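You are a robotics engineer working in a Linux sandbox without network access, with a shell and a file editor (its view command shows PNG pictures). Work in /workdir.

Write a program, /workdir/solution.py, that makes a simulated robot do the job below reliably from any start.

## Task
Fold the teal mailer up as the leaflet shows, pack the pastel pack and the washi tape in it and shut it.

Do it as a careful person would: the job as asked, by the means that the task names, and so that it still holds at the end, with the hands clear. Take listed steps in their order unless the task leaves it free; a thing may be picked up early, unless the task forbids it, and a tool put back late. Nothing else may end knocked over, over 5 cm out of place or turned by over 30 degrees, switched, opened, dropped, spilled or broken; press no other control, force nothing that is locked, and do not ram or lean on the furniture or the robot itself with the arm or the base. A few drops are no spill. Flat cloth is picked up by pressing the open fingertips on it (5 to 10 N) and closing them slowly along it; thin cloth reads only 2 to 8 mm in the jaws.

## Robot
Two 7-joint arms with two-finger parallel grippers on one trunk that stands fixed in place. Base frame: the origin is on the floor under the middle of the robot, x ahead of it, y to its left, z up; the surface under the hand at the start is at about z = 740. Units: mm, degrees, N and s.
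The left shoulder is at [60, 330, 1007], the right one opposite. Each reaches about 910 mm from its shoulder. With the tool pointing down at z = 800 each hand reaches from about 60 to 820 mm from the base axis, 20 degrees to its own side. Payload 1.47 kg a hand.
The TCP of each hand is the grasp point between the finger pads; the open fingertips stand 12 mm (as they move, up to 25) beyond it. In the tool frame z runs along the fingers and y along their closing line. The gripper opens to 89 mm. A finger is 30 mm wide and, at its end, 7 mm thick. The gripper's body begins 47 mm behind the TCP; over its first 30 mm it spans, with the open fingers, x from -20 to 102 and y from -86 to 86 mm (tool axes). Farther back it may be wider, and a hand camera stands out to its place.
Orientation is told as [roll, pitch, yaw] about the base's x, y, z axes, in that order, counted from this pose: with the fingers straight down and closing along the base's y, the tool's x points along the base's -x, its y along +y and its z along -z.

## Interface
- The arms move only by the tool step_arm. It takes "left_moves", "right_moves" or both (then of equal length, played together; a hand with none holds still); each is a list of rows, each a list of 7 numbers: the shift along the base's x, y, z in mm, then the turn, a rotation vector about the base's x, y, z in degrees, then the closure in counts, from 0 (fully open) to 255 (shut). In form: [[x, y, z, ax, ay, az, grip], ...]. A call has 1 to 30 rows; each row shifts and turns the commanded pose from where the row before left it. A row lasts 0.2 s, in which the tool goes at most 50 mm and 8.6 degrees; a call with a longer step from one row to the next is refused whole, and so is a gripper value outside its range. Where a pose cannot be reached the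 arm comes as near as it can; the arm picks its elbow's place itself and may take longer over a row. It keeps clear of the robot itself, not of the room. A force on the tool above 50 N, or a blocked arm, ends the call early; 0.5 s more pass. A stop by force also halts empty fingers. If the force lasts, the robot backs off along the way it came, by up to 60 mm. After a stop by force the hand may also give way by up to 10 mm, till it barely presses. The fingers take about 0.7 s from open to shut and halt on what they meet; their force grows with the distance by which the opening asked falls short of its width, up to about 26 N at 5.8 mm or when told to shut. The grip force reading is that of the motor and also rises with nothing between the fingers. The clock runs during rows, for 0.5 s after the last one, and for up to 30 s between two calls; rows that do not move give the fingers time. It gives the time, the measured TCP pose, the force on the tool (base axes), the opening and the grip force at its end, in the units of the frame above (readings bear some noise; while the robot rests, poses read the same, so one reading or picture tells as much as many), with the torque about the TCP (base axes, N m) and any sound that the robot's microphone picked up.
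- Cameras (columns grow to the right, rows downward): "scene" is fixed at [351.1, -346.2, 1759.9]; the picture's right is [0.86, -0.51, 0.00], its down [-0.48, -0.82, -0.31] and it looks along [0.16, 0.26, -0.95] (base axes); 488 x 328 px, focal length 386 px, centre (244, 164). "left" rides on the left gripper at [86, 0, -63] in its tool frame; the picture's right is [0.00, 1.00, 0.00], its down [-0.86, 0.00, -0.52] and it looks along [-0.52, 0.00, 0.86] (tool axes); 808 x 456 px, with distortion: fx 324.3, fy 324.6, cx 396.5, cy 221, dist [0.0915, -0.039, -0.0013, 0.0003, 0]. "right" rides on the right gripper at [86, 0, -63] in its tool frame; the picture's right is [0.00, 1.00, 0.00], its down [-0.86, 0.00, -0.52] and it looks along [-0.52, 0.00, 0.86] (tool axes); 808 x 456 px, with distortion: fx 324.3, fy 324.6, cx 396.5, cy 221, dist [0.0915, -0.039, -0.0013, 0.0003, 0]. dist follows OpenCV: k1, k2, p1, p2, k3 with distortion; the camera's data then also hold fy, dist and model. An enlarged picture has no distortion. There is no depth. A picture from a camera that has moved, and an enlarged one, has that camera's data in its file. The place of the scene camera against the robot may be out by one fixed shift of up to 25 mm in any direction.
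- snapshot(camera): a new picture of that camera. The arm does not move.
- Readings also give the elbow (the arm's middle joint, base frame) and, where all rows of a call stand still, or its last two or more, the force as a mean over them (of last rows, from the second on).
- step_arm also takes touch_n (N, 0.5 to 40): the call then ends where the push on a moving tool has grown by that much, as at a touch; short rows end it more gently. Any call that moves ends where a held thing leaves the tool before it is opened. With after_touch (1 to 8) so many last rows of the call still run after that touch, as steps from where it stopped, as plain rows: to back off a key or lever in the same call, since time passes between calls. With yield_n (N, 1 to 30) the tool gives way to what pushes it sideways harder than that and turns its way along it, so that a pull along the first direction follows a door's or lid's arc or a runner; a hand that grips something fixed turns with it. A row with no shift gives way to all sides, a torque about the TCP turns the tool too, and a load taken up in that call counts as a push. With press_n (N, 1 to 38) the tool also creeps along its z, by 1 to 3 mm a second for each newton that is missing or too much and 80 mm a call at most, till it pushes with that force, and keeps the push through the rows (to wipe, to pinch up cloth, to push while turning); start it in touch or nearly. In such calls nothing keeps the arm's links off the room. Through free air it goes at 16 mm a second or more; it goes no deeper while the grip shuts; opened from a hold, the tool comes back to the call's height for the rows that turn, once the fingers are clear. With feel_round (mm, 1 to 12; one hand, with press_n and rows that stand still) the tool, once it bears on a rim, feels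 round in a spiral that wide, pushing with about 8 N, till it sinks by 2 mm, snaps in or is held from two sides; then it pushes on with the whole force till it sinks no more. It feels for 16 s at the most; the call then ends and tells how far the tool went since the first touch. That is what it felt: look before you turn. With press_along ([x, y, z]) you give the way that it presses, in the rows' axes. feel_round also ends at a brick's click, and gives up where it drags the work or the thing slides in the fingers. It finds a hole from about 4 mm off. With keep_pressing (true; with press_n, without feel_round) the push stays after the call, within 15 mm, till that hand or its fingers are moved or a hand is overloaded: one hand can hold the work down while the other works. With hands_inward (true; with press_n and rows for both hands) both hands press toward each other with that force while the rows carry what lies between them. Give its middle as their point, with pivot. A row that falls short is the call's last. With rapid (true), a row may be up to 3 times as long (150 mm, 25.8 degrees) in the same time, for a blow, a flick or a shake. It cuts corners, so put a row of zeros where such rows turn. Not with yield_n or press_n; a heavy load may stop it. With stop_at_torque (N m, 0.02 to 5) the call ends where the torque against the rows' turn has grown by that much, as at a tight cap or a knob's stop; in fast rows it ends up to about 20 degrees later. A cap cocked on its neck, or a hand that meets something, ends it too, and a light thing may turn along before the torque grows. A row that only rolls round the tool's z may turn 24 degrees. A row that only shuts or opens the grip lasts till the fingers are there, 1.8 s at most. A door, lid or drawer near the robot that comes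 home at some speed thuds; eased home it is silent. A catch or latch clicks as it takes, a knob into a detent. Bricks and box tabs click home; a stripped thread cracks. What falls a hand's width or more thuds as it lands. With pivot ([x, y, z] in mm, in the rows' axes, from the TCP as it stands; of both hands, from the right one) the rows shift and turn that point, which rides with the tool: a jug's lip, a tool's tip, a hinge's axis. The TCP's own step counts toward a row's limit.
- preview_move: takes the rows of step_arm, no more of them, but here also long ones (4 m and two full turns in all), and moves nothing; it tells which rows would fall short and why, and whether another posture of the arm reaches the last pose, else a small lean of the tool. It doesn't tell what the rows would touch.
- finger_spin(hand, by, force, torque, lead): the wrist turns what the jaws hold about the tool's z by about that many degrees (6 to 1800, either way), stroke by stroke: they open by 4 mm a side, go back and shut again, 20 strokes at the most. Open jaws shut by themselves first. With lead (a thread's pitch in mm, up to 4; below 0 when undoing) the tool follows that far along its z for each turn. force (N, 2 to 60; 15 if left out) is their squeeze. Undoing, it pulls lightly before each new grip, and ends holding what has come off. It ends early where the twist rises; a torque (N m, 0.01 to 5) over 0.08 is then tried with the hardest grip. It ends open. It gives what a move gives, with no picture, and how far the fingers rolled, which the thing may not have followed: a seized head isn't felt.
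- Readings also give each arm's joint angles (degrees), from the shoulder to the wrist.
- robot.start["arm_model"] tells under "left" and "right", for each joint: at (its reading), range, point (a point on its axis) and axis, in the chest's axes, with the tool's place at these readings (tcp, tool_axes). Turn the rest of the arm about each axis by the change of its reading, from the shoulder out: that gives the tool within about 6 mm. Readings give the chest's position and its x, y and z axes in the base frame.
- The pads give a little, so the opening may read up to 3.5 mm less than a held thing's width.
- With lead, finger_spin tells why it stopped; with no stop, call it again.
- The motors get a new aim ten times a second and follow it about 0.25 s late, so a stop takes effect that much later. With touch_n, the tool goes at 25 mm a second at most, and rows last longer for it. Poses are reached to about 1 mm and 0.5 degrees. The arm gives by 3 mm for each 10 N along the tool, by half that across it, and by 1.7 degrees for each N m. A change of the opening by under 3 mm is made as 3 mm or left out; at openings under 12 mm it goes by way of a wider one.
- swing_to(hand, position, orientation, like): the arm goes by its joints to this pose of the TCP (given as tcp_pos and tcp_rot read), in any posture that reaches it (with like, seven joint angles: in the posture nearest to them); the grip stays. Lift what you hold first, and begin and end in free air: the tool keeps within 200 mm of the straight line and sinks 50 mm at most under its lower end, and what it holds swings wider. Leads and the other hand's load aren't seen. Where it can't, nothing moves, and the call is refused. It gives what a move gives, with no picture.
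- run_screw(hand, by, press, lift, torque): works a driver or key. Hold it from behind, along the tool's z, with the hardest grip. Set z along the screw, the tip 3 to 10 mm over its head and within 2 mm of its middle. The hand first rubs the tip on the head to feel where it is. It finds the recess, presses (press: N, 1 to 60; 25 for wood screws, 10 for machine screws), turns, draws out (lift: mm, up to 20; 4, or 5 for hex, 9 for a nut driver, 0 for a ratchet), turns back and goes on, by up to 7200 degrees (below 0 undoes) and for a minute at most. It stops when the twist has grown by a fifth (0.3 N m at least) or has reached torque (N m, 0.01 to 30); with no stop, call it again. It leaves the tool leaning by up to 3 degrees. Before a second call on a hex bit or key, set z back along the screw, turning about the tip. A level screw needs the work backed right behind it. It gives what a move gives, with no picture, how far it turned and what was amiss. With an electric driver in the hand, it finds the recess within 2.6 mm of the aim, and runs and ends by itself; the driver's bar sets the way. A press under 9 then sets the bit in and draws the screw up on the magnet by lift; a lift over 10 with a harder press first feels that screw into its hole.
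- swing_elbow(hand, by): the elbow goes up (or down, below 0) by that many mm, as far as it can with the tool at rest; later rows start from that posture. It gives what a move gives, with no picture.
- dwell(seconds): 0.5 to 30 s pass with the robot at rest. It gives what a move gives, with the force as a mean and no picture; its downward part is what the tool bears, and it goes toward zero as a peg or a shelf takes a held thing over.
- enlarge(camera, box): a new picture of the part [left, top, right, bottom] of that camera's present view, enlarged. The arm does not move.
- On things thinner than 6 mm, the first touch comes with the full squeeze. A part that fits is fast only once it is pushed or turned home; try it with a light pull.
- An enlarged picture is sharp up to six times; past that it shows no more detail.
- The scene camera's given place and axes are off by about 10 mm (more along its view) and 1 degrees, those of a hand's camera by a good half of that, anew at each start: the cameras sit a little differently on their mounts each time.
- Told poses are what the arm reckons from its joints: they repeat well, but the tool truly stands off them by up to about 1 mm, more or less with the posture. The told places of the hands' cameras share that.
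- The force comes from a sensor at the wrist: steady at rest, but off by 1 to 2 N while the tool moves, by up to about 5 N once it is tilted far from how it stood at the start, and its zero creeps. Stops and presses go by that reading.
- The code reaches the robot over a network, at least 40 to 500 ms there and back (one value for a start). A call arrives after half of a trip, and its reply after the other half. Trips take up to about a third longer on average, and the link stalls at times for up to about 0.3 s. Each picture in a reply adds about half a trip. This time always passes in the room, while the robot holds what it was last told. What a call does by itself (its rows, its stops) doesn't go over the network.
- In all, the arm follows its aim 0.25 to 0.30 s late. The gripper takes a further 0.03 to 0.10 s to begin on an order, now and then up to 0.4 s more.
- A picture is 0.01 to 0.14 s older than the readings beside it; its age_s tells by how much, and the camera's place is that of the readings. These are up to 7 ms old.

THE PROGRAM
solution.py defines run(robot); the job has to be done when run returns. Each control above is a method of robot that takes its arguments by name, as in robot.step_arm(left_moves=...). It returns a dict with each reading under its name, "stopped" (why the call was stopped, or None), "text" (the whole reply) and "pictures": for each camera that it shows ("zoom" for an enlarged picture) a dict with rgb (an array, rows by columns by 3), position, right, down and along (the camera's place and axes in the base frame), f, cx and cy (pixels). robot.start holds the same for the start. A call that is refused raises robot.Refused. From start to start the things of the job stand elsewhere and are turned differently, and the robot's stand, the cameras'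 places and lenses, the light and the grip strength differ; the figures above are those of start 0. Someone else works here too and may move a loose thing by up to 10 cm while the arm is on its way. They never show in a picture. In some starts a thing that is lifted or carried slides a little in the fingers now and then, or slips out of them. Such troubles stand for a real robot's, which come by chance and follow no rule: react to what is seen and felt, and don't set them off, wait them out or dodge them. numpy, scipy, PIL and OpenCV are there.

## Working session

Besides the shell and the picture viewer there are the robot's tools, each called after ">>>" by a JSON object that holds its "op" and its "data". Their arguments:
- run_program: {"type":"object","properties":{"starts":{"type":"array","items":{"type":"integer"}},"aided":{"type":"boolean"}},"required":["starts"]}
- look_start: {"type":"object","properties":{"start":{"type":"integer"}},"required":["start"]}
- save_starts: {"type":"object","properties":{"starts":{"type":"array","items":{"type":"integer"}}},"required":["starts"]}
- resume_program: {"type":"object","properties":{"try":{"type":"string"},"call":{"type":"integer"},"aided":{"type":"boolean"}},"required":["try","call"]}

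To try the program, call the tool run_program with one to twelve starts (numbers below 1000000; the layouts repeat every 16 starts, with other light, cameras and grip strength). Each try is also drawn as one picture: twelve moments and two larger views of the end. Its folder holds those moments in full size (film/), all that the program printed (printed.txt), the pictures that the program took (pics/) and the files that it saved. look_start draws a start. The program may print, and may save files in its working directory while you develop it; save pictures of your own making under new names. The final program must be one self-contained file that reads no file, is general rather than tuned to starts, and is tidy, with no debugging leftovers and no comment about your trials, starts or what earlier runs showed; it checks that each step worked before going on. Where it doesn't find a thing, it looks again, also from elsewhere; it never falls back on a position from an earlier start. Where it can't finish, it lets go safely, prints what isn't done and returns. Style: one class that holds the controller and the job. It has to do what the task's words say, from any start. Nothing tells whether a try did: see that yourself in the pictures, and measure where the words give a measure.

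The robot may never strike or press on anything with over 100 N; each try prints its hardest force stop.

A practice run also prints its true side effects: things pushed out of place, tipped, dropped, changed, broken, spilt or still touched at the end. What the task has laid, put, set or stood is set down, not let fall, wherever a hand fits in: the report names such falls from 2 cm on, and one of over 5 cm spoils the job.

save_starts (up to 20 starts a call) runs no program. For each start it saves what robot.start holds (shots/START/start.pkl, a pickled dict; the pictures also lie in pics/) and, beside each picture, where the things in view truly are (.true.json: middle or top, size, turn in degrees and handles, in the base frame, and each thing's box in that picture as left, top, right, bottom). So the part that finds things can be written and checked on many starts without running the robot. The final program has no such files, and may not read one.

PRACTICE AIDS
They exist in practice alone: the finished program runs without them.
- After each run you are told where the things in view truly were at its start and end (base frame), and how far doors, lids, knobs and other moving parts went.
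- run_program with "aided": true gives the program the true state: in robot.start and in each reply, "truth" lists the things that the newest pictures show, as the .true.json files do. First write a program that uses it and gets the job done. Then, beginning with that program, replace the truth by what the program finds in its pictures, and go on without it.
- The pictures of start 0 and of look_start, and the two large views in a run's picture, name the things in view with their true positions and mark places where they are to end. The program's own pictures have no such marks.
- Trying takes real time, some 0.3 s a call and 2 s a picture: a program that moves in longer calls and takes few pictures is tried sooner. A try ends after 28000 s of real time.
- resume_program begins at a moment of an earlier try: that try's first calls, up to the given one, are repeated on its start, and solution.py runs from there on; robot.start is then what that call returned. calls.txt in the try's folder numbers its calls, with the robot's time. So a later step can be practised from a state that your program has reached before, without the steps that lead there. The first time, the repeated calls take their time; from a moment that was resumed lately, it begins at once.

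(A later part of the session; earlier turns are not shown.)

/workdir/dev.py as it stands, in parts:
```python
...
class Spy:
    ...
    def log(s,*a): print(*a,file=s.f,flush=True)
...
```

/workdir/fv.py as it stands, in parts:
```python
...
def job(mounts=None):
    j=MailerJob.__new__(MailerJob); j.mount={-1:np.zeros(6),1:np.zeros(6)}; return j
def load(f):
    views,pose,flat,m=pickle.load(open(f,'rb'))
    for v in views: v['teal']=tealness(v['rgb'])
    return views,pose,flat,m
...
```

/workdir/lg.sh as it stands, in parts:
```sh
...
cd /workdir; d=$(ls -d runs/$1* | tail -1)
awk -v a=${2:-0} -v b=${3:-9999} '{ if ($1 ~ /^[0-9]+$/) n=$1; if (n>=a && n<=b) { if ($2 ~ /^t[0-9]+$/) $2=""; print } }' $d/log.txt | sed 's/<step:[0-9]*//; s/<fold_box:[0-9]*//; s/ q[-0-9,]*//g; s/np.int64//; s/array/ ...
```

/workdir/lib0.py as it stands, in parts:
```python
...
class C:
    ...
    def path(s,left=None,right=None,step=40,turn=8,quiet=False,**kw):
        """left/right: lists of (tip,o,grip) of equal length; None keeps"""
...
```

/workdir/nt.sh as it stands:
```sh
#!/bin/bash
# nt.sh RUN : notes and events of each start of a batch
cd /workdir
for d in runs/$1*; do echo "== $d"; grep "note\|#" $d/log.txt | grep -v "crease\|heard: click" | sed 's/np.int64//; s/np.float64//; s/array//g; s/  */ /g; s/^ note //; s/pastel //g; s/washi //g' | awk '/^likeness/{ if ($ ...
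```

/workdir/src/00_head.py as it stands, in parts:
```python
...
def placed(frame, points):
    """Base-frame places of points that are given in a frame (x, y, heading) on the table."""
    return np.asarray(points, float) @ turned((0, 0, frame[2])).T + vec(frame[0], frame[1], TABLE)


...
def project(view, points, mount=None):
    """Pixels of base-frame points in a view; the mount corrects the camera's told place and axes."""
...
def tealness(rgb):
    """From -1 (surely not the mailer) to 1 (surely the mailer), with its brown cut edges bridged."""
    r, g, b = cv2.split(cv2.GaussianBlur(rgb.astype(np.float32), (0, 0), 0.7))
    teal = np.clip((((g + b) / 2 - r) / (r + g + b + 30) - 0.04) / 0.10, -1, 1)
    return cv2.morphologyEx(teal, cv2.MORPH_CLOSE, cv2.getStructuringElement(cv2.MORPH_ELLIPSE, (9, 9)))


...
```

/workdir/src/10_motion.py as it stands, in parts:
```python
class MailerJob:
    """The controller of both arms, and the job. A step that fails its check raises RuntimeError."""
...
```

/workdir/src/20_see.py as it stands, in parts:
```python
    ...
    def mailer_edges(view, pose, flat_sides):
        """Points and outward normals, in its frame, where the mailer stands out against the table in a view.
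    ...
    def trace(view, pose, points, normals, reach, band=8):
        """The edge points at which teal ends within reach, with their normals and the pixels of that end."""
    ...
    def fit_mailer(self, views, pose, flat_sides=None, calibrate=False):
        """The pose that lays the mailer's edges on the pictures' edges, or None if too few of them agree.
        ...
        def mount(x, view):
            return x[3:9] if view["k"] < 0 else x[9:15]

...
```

```bash
cd /workdir && ./nt.sh 059
```

```text
== runs/059_start37
[ 0.7 0.7 -0.1];p0.94 p0.44 t0.6 t0.87 t0.81 [ 0.1 0.6 -0.1];[-0.2 0.6 0.1];[-0.9 0.1 -0.1];[ 1.6 0.7 -0.3];[ 1.2 0.4 -0.3];p0.93 p0.76 held-4.8 [ 1.3 0.7 -0.4];p0.94 pack [-13.7 2.6 0.4];[ 1.5 0.7 -0.2];p0.94 pack [-53.3 3.1 -0.7];t0.82 t0.75 held0.1 [ 0.6 0.2 -0.3];p0.98 pack [-52.5 3.3 -0.5];t0.97 tape [ 16.9 -10.6 -88.5];
== runs/059_start40
[ 1. -1.5 0.4];p0.95 p0.95 t0.67 p0.92 [-0. -1.4 0.4];[-0.3 -0.6 0.6];[ 0.3 -0.9 0.2];[-0.4 0. -0.2];[-0.4 -1.4 -0.4];[ 1.3 0.7 -0.5];[ 1.7 0.5 -0.5];p0.85 p0.85 held2.1 [ 1.5 0.4 -0.7];p0.95 pack [-13.6 3.2 0.3];[ 1.9 0.3 -0.7];p0.96 pack [-53.7 4.3 -0.9];t0.81 t0.78 held-1.2 [ 0.9 0. -0.5];p0.98 pack [-53. 4.8 -1.1];t0.97 tape [ 17.3 -11. 89.9];
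== runs/059_start51
[ 5. 0. -1.2];p0.95 p0.96 t0.81 t0.8 [ 1.4 4. -1.1];[ 1.4 3.8 -1.1];[ 0.7 3.8 -1.5];FITNONE;[ 2.7 0.7 -1. ];[ 1.7 3.3 -0.4];FITNONE;[ 0.8 -1.6 0.2];[ 2. -1.5 -0.1];[ 1.2 -3.8 0.1];p0.96 p0.83 held4.8 [ 1.4 -2.8 0.2];p0.93 pack [-10.4 4.2 0.3];[ 1.4 -3. 0.2];p0.95 pack [-51.4 3.9 -0.1];t0.74 t0.7 held0.4 [ 3.1 4. -0.2];p0.98 pack [-48.8 3.8 -0.4];t0.96 tape [ 21.8 -16. -89.2];
== runs/059_start58
[-0.2 -0.2 0.1];p0.97 p0.44 t0.75 t0.84 t0.82 [-0.5 -0.7 0.5];[-1.6 0.7 -0. ];[-2. 0.5 -0.1];[ 1.5 -1. -0. ];[ 1.8 -2.3 -0.3];p0.96 p0.83 held2.0 [ 1.5 -2.3 -0.4];p0.94 pack [-11.9 3.8 0.1];[ 1.5 -2.3 -0.4];p0.94 pack [-52.1 4.8 -0.6];t0.81 t0.74 held0.3 [ 0.1 1.1 -0.6];p0.97 pack [-50.5 5. -0.3];t0.97 tape [21.3 -9. 89.6];
== runs/059_start59
[-0.1 -0.4 0.1];p0.97 p0.94 t0.75 t0.82 p0.93 t0.79 [ 0.2 -0.4 -0. ];[-0.5 -1.7 0. ];[-2.6 1. -0.2];64 t114 raise_front_and_back:731<fold_box:689 L 65,42,122 F0.8,-1.6,1.1 w3.2 q107,-77,55,105 | d1,51,-1 tilt79 bw=78 fw=3 #stopped in row 8 (right hand): the held thing left the tool; the commanded pose is now the measured one;69 t118 raise_front_and_back:736<fold_box:689 R 121,122,36 F0.0,0.3,-0.1 w88.8 q152,-128,49,44 | d2,60,0 tilt77 bw=75 #stopped in row 3 (right hand): the held thing left the tool; the commanded pose is now the measured one;[0.7 0. 0.1];[ 1. -0.9 0.6];p0.94 p0.86 held0.7 [ 0.6 -1.1 0.6];p0.96 pack [-12.7 1.4 -0. ];[ 0.5 -1.4 0.6];p0.94 pack [-52.4 1.3 -0.2];t0.76 t0.7 held1.3 [ 2.3 -0.6 0.5];p0.97 pack [-50.8 1.1 -0.4];t0.96 tape [ 20.1 -15.6 -88.9];
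== runs/059_start60
[-0. 0.7 0.4];p0.97 p0.97 t0.85 [-0.1 0.2 0.3];[ 0.7 0.1 -0.1];[-0.6 0.3 0.1];[ 1.2 1.5 -0.6];[1.2 1.6 0.5];p0.94 136 t279 put_in:953<step:1103 L 190,-11,84 F-0.1,0.4,0.0 w0.0 q47,-23,43,-160 | d2,-1,-0 pack@-235,2,9/180/0 #stopped in row 14 (left hand): the held thing left the tool; the commanded pose is now the measured one;LET GO stopped in row 14 (left hand): the held thing left the tool; the commanded pose is now the measured one;[0.3 1.9 0.5];p0.96 p0.97 p0.97 p0.84 held3.5 [1.6 1.4 0.5];p0.95 pack [-14.3 4.4 0.1];[1.7 1.3 0.6];p0.96 pack [-52.9 4.2 -0.6];t0.83 t0.78 held-1.3 [1.3 0.8 0.6];p0.97 pack [-52.5 4.8 -0.6];t0.97 tape [ 16.9 -10.7 -87.9];
== runs/059_start62
[ 0.2 -0. -0.3];p0.96 p0.95 t0.75 p0.93 [-1.1 -0.1 -0.3];[-1.5 -0.4 0.1];[-1.2 0.2 0.1];[ 1.3 0. -0.3];[ 0.8 -1.6 -0.2];p0.93 p0.84 held4.6 [ 1.4 -1.7 -0.1];p0.96 pack [-10.8 1.8 0.1];[ 1.3 -1.7 -0.2];p0.96 pack [-52.8 2.1 -0.2];t0.81 t0.74 held-0.7 [ 2. 1. -0.1];p0.97 pack [-50.9 2. -0.3];t0.97 tape [ 20. -12.4 -89.5];
== runs/059_start63
[ 0.1 -0.2 -0.3];p0.95 p0.94 t0.85 p0.95 t0.83 [-0.9 -0.1 -0.4];[-1.4 -0.5 0.3];[-0.4 -0.5 0.6];[0.4 0.9 0.1];[ 0.2 -0.5 0.1];[-0.5 -0.6 -0.1];[-0.3 -0.6 0.2];[ 2.2 1.3 -0.8];[1.7 0.3 0. ];p0.95 p0.85 held2.8 [1.6 0.2 0.1];p0.96 pack [-13. 4.5 0.1];[ 1.7 0.1 -0. ];p0.96 pack [-52.9 5.1 -0.4];t0.83 t0.79 held-2.0 [ 0.2 -0.1 -0.1];p0.97 pack [-52.4 5.3 -0.3];t0.97 tape [ 17.7 -9.2 -88.9];
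```

View /workdir/runs/059_start60/film.png

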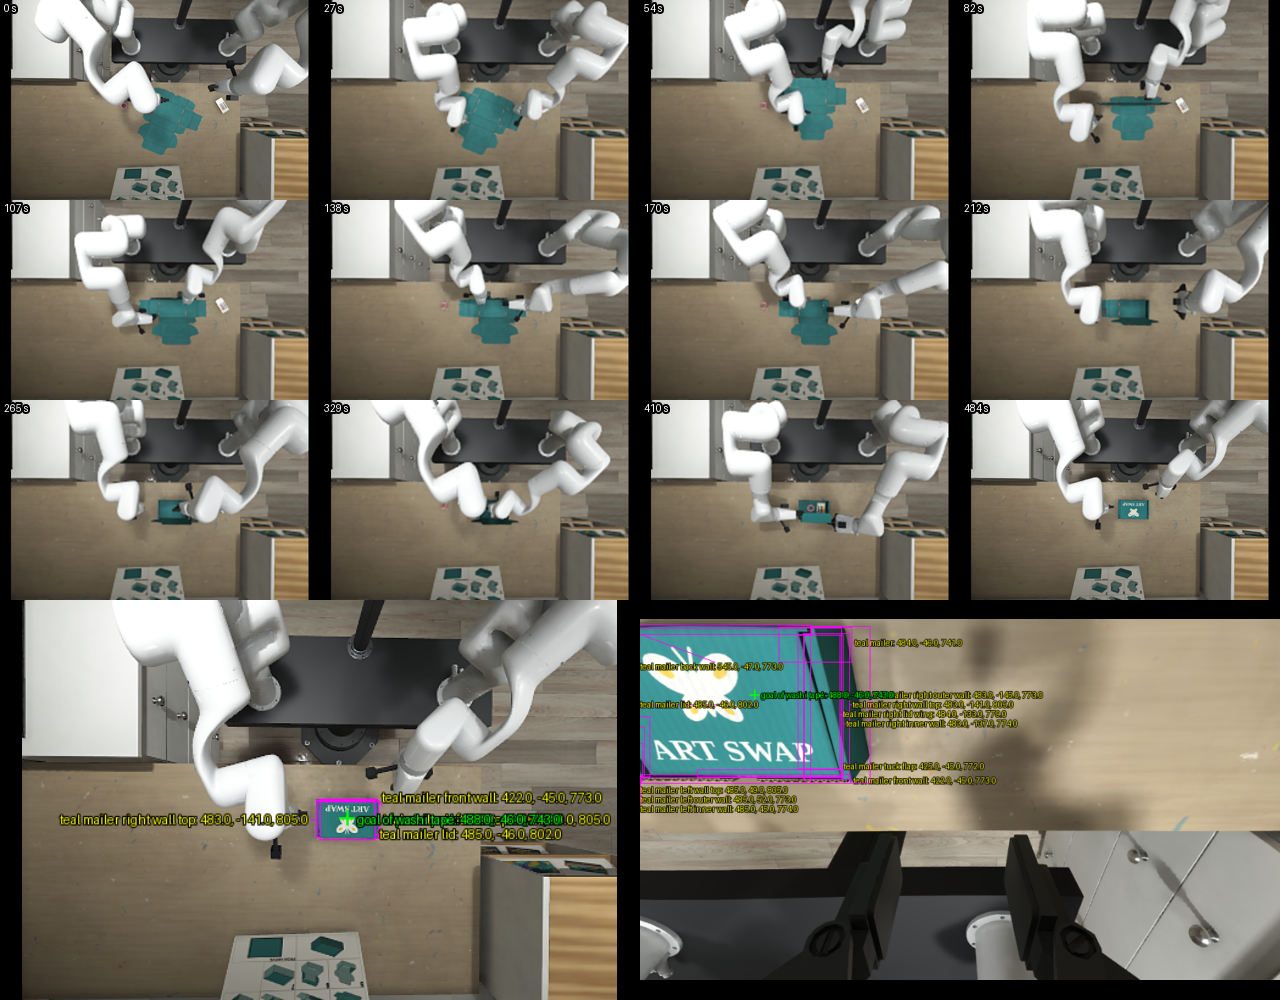

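```bash
cd /workdir && grep "note fit" runs/059_start51/log.txt | sed 's/np.int64//; s/array//g; s/  */ /g'; grep -n "roll_side" runs/059_start51/log.txt | tail -9 | cut -d: -f2- | sed 's/<fold_box:[0-9]*//; s/ q[-0-9,]*//g' | cut -c1-170; ls runs/059_start51/*.pkl; cat fv.py; grep -h "pack@" runs/059_start37/log.txt | sed 's/ q[-0-9,]*//g' | cut -c1-170 | head
```

```text
 note fit [615. 40. 160.8] (447, (503), ([171., 276.])) err [ 5. 0. -1.2]
 note fit [611.4 44. 160.9] (102, (121), ([27., 75.])) err [ 1.4 4. -1.1]
 note fit [611.4 43.8 160.9] (101, (121), ([25., 76.])) err [ 1.4 3.8 -1.1]
 note fit [540.7 -39.2 178.5] (104, (127), ([30., 74.])) err [ 0.7 3.8 -1.5]
 note fit None (52, (138), ([23., 29.])) err None
 note fit [542.7 -42.3 179. ] (407, (438), ([152., 255.])) err [ 2.7 0.7 -1. ]
 note fit [476.7 -39.7 -91.4] (88, (145), ([38., 50.])) err [ 1.7 3.3 -0.4]
 note fit None (121, (221), ([35., 86.])) err None
 note fit [447.8 -42.6 -89.8] (425, (451), ([211., 214.])) err [ 0.8 -1.6 0.2]
 note fit [485. -45.5 -90.1] (65, (69), ([25., 40.])) err [ 2. -1.5 -0.1]
 note fit [487.2 -46.8 -89.9] (49, (55), ([24., 25.])) err [ 1.2 -3.8 0.1]
 note fit [487.4 -46.8 -89.8] (50, (55), ([24., 26.])) err [ 1.4 -2.8 0.2]
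 note fit [487.4 -47. -89.8] (48, (55), ([24., 24.])) err [ 1.4 -3. 0.2]
 note fit [489.1 -40. -90.2] (41, (55), ([17., 24.])) err [ 3.1 4. -0.2]
155 t382 roll_side:821<step:1103 R 45,-4,43 F0.9,-0.3,3.1 w60.9 | d-2,1,0 riw=16 rwt=100
156 t383 roll_side:823<step:1103 R 70,-5,17 F-1.6,-0.6,0.7 w40.0 | d-1,1,0 riw=57
157 t385 roll_side:825<step:1103 R 81,-5,23 F-3.8,-1.3,0.5 w26.7 | d1,1,0 riw=80 rwt=86
158 t387 roll_side:829<step:1103 R 92,-6,25 F-2.7,-0.3,-1.3 w9.6 | d1,1,0 riw=109 rwt=71
159 t389 roll_side:831<step:1103 R 91,-3,19 F-0.3,-6.4,18.5 w9.6 | d-1,1,0 riw=100 rwt=81 #heard: click, click
160 t392 jaws:310<roll_side:835 R 74,-3,20 F0.6,-0.4,0.4 w39.7 | d-2,1,0
161 t393 roll_side:836<step:1103 R 75,-5,92 F0.3,-0.8,-0.1 w39.7 | d-1,1,0
162 t396 roll_side:837<step:1103 R 94,-3,66 F1.3,-5.8,16.1 w0.0 | d-2,1,0
163 t397 roll_side:838<step:1103 R 96,-5,112 F0.6,-0.5,0.2 w0.0 | d-1,1,0
runs/059_start51/fit041.pkl
runs/059_start51/fit064.pkl
runs/059_start51/fit143.pkl
runs/059_start51/fit169.pkl
runs/059_start51/fit183.pkl
runs/059_start51/fit190.pkl
runs/059_start51/fit204.pkl
import sys,pickle,numpy as np,cv2
exec(''.join(open(f'src/{n}').read() for n in sorted(__import__('os').listdir('src')) if n[0]!='9'))
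class R: start=None
def job(mounts=None):
    j=MailerJob.__new__(MailerJob); j.mount={-1:np.zeros(6),1:np.zeros(6)}; return j
def load(f):
    views,pose,flat,m=pickle.load(open(f,'rb'))
    for v in views: v['teal']=tealness(v['rgb'])
    return views,pose,flat,m
if __name__=='__main__':
    ims=[]
    for f in sys.argv[1:]:
        views,pose,flat,m=load(f); v=views[0]; j=job(); j.mount[v['k']]=v['mount']
        T=np.array([*m['centre'][:2],m['yaw']]); p=j.fit_mailer(views,pose,flat); print(f,T,p,j.quality)
        im=cv2.resize(v['rgb'],None,fx=1.5,fy=1.5,interpolation=cv2.INTER_CUBIC).copy()
        for P,c in((T,(255,255,0)),(p,(255,0,0))):
            if P is None: continue
            pts,n=j.mailer_edges(v,P,flat)
            for q in project(v,placed(P,pts)): cv2.circle(im,tuple(np.int32((q+.5)*1.5-.5+.5)),1,c,-1)
        ims.append(im)
    cv2.imwrite('tmp.png',np.vstack(ims)[...,::-1])
1 t1 swing:322<overview:499 L 170,430,337 F-0.0,0.0,-0.2 w88.8 | d-30,448,-11 pack@-359,507,9/-85/0 tape@290,466,9/32/0
149 t301 put_in:953<step:1103 L 12,-11,83 F-0.0,0.0,-0.7 w50.0 | d0,-1,0 pack@-13,2,87/-180/4
151 t306 feel_down:317<set_down:890 L 13,-11,11 F0.3,-0.4,0.2 w50.0 | d0,-1,0 pack@-13,2,15/-180/3
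152 t307 jaws:310<set_down:893 L 13,-11,12 F0.2,-0.1,-0.2 w57.2 | d0,-1,0 pack@-13,2,12/-180/0
158 t316 push_pack:944<step:1103 L 14,-2,9 F-0.0,-0.2,-0.2 w0.0 | d1,-1,0 pack@-52,1,12/179/0
186 t382 crease:775<fold_wing:999 R 71,15,118 F2.7,0.0,1.1 w0.0 | d-3,0,-1 rlw=118 pack@-56,4,12/178/0 tape@13,-9,12/61/0
189 t390 crease:778<fold_wing:999 R 106,33,118 F0.3,0.2,1.0 w0.0 | d-1,0,0 rlw=92 pack@-53,4,12/179/0
205 t428 shut_lid:1013<step:1103 R -0,29,102 F-0.4,2.2,3.6 w50.0 | d-1,-2,-1 l=50 pack@-53,1,12/179/0 tape@16,-11,12/62/0
```

```bash
cd /workdir && cat > fv2.py <<'EOF'
from fv import *
ims=[]
for f in sys.argv[1:]:
    views,pose,flat,m=load(f); j=job(); T=np.array([*m['centre'][:2],m['yaw']]); row=[]
    for v in views:
        print(f,v['k'],v['mount'].round(2),v['f'],v['fy'],v['cx'],v['cy'],v['dist'],v.get('age_s'))
        j.mount[v['k']]=v['mount']
    for v in views:
        j.quality=None; p=j.fit_mailer([v],pose,flat); print(' single',None if p is None else (p-T).round(1),j.quality)
        im=v['rgb'].copy(); pts,n=j.mailer_edges(v,T,flat)
        for q in project(v,placed(T,pts)): cv2.circle(im,tuple(np.int32(q+.5)),1,(255,255,0),-1)
        row.append(im)
    ims.append(np.hstack(row))
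cv2.imwrite('tmp.png',np.vstack(ims)[...,::-1])
EOF
python fv2.py runs/059_start51/fit041.pkl runs/059_start51/fit064.pkl
```

```text
runs/059_start51/fit041.pkl -1 [ 7.1   7.4  -6.62 -0.07 -0.07  0.97] 324.3 324.6 396.5 221.0 [ 0.0915 -0.039  -0.0013  0.0003  0.    ] 0.026
runs/059_start51/fit041.pkl 1 [10.67  3.61  0.1  -0.32 -1.01  1.49] 324.3 324.6 396.5 221.0 [ 0.0915 -0.039  -0.0013  0.0003  0.    ] 0.015
 single [-8.2  9.5 -1.7] (47, np.int64(52), array([13., 34.]))
 single [ 4.4 -3.  -1.4] (83, np.int64(87), array([35., 48.]))
runs/059_start51/fit064.pkl -1 [ 6.29  1.4  -7.12 -0.41  0.08  0.51] 324.3 324.6 396.5 221.0 [ 0.0915 -0.039  -0.0013  0.0003  0.    ] 0.036
runs/059_start51/fit064.pkl 1 [ 9.3   3.78 -0.25 -0.32 -0.76  1.11] 324.3 324.6 396.5 221.0 [ 0.0915 -0.039  -0.0013  0.0003  0.    ] 0.035
 single [-6.  -6.7 -0.5] (96, np.int64(117), array([35., 61.]))
 single [-1.   0.7 -0.4] (70, np.int64(102), array([21., 49.]))
```

View /workdir/tmp.png

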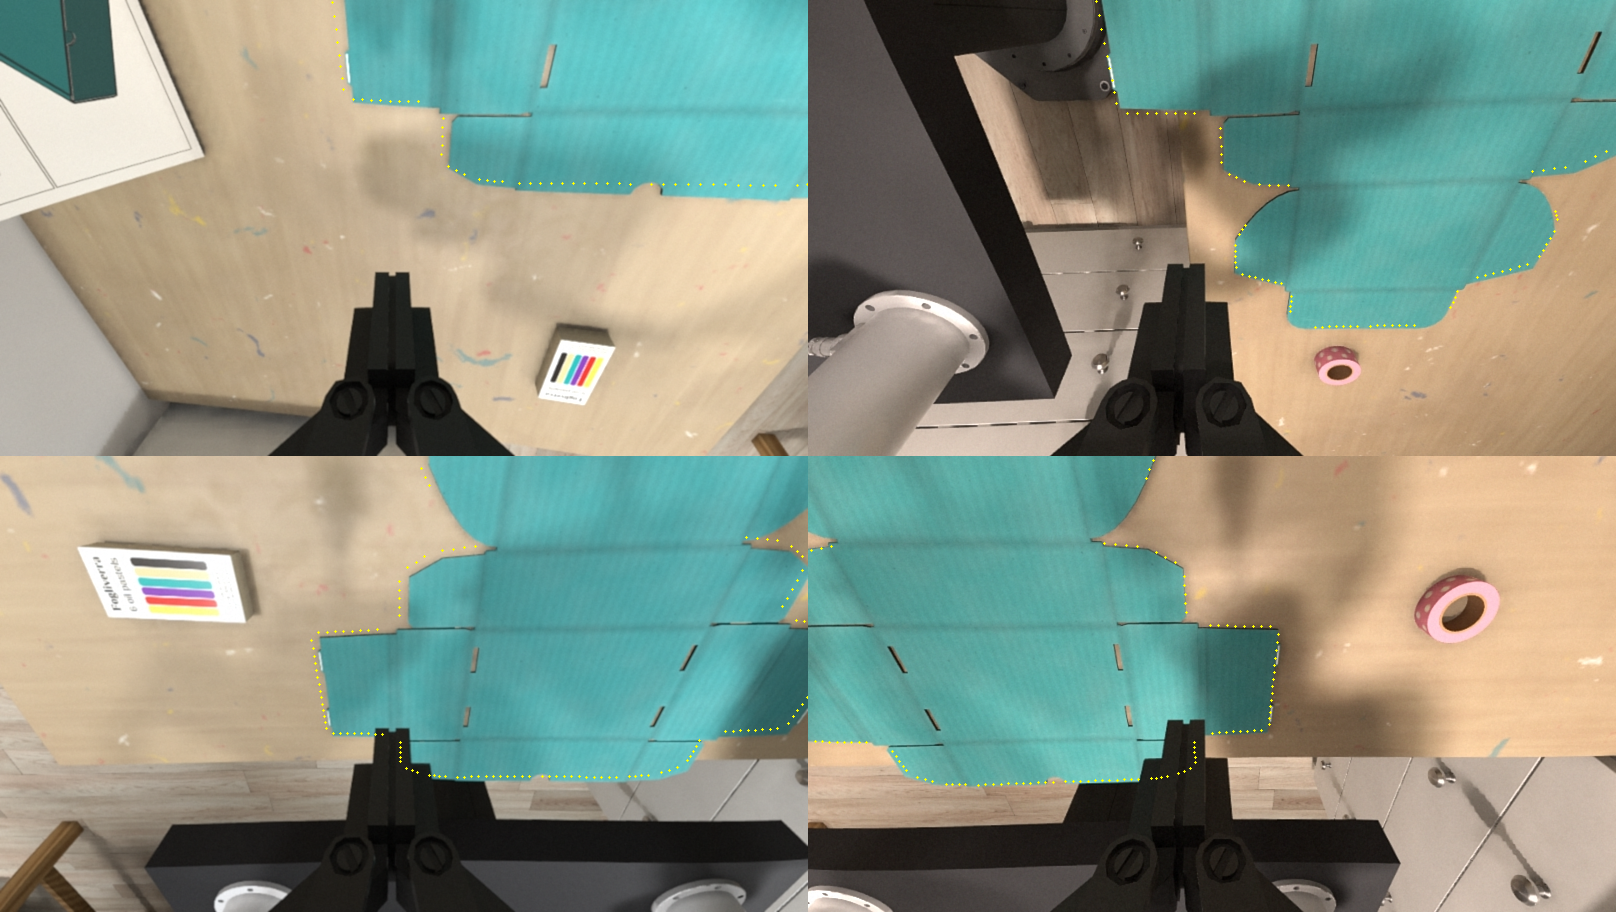

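```bash
cd /workdir && ls runs/059_start51/pics | head -50 | tr '\n' ' '; echo; cat runs/059_start51/pics/003_left.json 2>/dev/null | head -c 900; echo; grep -n "snapshot" runs/059_start51/calls.txt | head -30 | cut -d: -f2 | cut -d' ' -f1 | tr '\n' ' '; cat ds.py | head -30
```

```text
000_left.json 000_left.png 000_right.json 000_right.png 000_scene.json 000_scene.png 003_left.json 003_left.png 004_right.json 004_right.png 007_left.json 007_left.png 008_right.json 008_right.png 023_right.json 023_right.png 035_left.json 035_left.png 036_right.json 036_right.png 038_left.json 038_left.png 039_right.json 039_right.png 049_left.json 049_left.png 050_right.json 050_right.png 053_left.json 053_left.png 054_right.json 054_right.png 058_left.json 058_left.png 059_right.json 059_right.png 061_left.json 061_left.png 063_right.json 063_right.png 072_left.json 072_left.png 073_right.json 073_right.png 082_left.json 082_left.png 083_right.json 083_right.png 087_left.json 087_left.png 
{"position": [343.3, 169.1, 1151.5], "right": [-0.0016, 1.0, -0.001], "down": [0.8558, 0.0018, 0.5172], "along": [0.5173, -0.0001, -0.8558], "f": 324.3, "cx": 396.5, "cy": 221.0, "fy": 324.6, "dist": [0.0915, -0.039, -0.0013, 0.0003, 0], "model": "radial", "age_s": 0.031}
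3 4 6 7 17 26 27 29 30 37 38 40 41 44 45 47 48 55 56 63 64 67 68 70 71 143 169 173 178 183 import pickle,glob,numpy as np
S=[16,17,18,20,21,23,24,25,26,29,30,31]
def load(s): return pickle.load(open(f'/workdir/runs/044_start{s}/look.pkl','rb'))
```

```bash
cd /workdir && cat > cal.py <<'EOF'
from fv import *
import glob,json,re,os
def groups(run):
    snaps=[int(l.split()[0]) for l in open(run+'/calls.txt') if 'snapshot' in l]
    files=[f for f in sorted(glob.glob(run+'/pics/*.json')) if not os.path.basename(f).startswith('000') and 'scene' not in f and 'true' not in f]
    assert len(snaps)==len(files),(run,len(snaps),len(files))
    V={}
    for n,f in zip(snaps,files):
        d=json.load(open(f)); rgb=cv2.imread(f[:-5]+'.png')[...,::-1].copy()
        V[n]=dict(d,rgb=rgb,k=-1 if 'left' in f else 1,axes=np.array([d['right'],d['down'],d['along']]).T,position=np.array(d['position']),mount=np.zeros(6),teal=tealness(rgb))
    G=[];n=0;B=[]
    for l in open(run+'/log.txt'):
        if l[0].isdigit(): n=int(l.split()[0]); tag=l
        if 'note fit' in l and 'None' not in l:
            a=re.findall(r'\[([^]]*)\]',l); p=np.array(a[0].split(),float); e=np.array(a[-1].split(),float); T=(p-e).round()
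            if 'find_box' in tag: B.append((V[n+1],p,T,[1] if not B else ()))
            elif 'find_blank:' in tag.split()[2].split('<')[0]: 
                s=[x for x in snaps if x<=n+2][-4:]; G.append(([V[x] for x in s],p,T))
            else: G.append(([V[n+1],V[n+2]],p,T))
    return G,B
def misses(pose,mount,view,points,normals,ends):
    a,b=(project(view,placed(pose,p),mount) for p in (points,points+np.cross((0,0,1),normals)))
    along,across=b-a,ends-a
    return (along[:,0]*across[:,1]-along[:,1]*across[:,0])/np.linalg.norm(along,axis=1)
def joint(G,sig=(3,3,5,.3,.3,.3),w=1):
    x=np.r_[np.zeros(12),np.concatenate([g[1] for g in G])]
    M=lambda x,v:x[:6] if v['k']<0 else x[6:12]
    for reach in(26,14,7,4):
        tr=[]
        for i,g in enumerate(G):
            for v in g[0]:
                v=dict(v,mount=M(x,v)); P=x[12+3*i:15+3*i]; t=MailerJob.trace(v,P,*MailerJob.mailer_edges(v,P,None),reach)
                if len(t[0]): tr.append((i,v,t))
        f=lambda x:np.concatenate([misses(x[12+3*i:15+3*i],M(x,v),v,*t) for i,v,t in tr]+[x[:12]/np.tile(sig,2)])
        r=least_squares(f,x,loss='cauchy',f_scale=reach/4,x_scale='jac'); x=r.x
    return x,np.median(abs(r.fun))
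def boxerr(B,x):
    j=job(); j.mount={-1:x[:6],1:x[6:12]}; o=[]
    for v,p,T,flat in B:
        q=j.fit_mailer([v],p,flat); o.append(np.full(3,9.) if q is None else q-T)
    return np.array(o)
if __name__=='__main__':
    np.set_printoptions(precision=1,suppress=True,linewidth=200)
    from multiprocessing import Pool
    def one(run):
        G,B=groups(run); out=run+'\n'
        for name,g,sig in(('now',G[:1],(3,3,5,.3,.3,.3)),('weak',G[:1],(8,8,10,1,1,1)),('all',G,(3,3,5,.3,.3,.3)),('allw',G,(8,8,10,1,1,1))):
            x,m=joint(g,sig); e=boxerr(B,x) if B else np.zeros((1,3))
            out+=f'  {name:5s}{x[:6]}{x[6:12]} res {m:.2f} box {e[1:-1].mean(0)} {e[-1]}\n'
        return out
    with Pool(6) as p: print(''.join(p.map(one,sys.argv[1:])))
EOF
nproc; python cal.py runs/059_start{51,58,59,37} runs/056_start45 2>&1 | tail -40
```

```text
2
/workdir/cal.py:24: RuntimeWarning: invalid value encountered in divide
  return (along[:,0]*across[:,1]-along[:,1]*across[:,0])/np.linalg.norm(along,axis=1)
runs/059_start51
  now  [ 7.   7.4 -6.8 -0.1 -0.1  1. ][10.6  3.7  0.1 -0.3 -1.   1.5] res 0.28 box [ 6.4  2.8 -1. ] [ 2.4  2.4 -1. ]
  weak [ 7.4  7.4 -6.6 -0.1 -0.1  1. ][10.9  3.7  0.  -0.3 -1.1  1.5] res 0.25 box [ 6.6  2.9 -1. ] [ 2.5  2.6 -1.1]
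  all  [ 4.5  0.3 -6.8 -0.2  0.2 -0. ][ 7.2  4.2  1.1 -0.2 -0.4  0.6] res 0.49 box [ 1.7  1.1 -0. ] [1.8 1.  0. ]
  allw [ 4.5  0.2 -6.7 -0.2  0.2 -0. ][ 7.2  4.2  1.1 -0.2 -0.4  0.6] res 0.49 box [ 1.7  1.  -0. ] [1.8 1.1 0.1]
runs/059_start58
  now  [-2.   4.  -3.1  0.3 -0.   0.3][-0.   4.9 -8.2 -1.4 -0.3  0.3] res 0.29 box [ 1.5 -2.3 -0.4] [ 0.1  0.7 -0.5]
  weak [-2.4  4.4 -3.   0.4  0.   0.3][ 0.2  5.  -8.3 -1.4 -0.3  0.3] res 0.29 box [ 1.7 -2.4 -0.4] [ 0.2  0.9 -0.4]
  all  [-1.8  4.8 -1.6  0.4 -0.   0.1][ 2.8  4.4 -3.7 -1.4 -0.1  0.2] res 0.47 box [ 2.4 -1.7 -0.2] [ 2.1  2.9 -0.4]
  allw [-1.8  5.  -1.6  0.4 -0.   0.1][ 2.8  4.5 -3.8 -1.4 -0.1  0.2] res 0.47 box [ 2.4 -1.7 -0.2] [ 2.1  2.8 -0.4]
runs/059_start59
  now  [-0.2  1.9  2.1 -0.4 -0.  -0.2][ 3.6 -2.6 -5.  -0.3  0.3 -0.3] res 0.30 box [ 0.7 -1.1  0.6] [ 2.2 -0.6  0.5]
  weak [-0.2  1.8  2.2 -0.4  0.  -0.2][ 3.8 -3.3 -4.9 -0.3  0.3 -0.3] res 0.27 box [ 0.8 -1.1  0.7] [ 2.2 -0.7  0.6]
  all  [ 1.1  1.4  3.6 -0.4 -0.  -0.2][ 7.9 -6.9 -2.2 -0.7  0.3 -0.2] res 0.48 box [0.8 0.6 0.7] [2.5 2.5 0.5]
  allw [ 1.   1.3  3.7 -0.4 -0.  -0.2][ 8.  -7.  -2.1 -0.7  0.3 -0.2] res 0.46 box [0.9 0.5 0.7] [2.5 2.4 0.5]
runs/059_start37
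  now  [ 2.8 -6.9 -9.1  0.1 -0.5  0.4][ 1.8  3.1  8.9 -0.5 -0.2 -0.1] res 0.22 box [ 1.3  0.6 -0.3] [ 0.6  0.4 -0.3]
  weak [ 3.1 -6.9 -9.   0.1 -0.5  0.4][ 1.7  3.1  9.  -0.5 -0.1 -0.1] res 0.22 box [ 1.3  0.6 -0.3] [ 0.6  0.2 -0.3]
  all  [ 2.5 -6.2 -8.9  0.2 -0.4  0.4][ 0.2  3.1 10.6 -0.4  0.1  0. ] res 0.30 box [ 1.4  0.6 -0.3] [ 0.6 -0.6 -0.3]
  allw [ 2.6 -6.1 -8.9  0.2 -0.4  0.4][ 0.3  3.  10.6 -0.4  0.1 -0. ] res 0.30 box [ 1.4  0.6 -0.3] [ 0.5 -0.5 -0.3]
runs/056_start45
  now  [-10.2   2.9 -10.2  -0.1   0.3  -0.2][ 2.1 -0.3 -5.5 -0.2 -0.3  0.1] res 0.25 box [ 2.2 -1.9 -0.1] [1.2 1.2 0.1]
  weak [-10.5   3.  -10.2  -0.    0.3  -0.2][ 2.4 -0.4 -5.7 -0.2 -0.3  0.1] res 0.26 box [ 2.2 -1.9 -0.2] [1.2 1.4 0.1]
  all  [-9.   2.  -8.1 -0.1  0.1 -0.3][ 2.5 -2.4 -1.4 -0.4 -0.   0.1] res 0.48 box [ 2.7 -0.9 -0.1] [2.3 1.4 0.2]
  allw [-9.   2.  -8.1 -0.2  0.1 -0.3][ 2.5 -2.5 -1.4 -0.4 -0.   0.1] res 0.47 box [ 2.8 -0.9 -0.1] [2.3 1.4 0.2]
```

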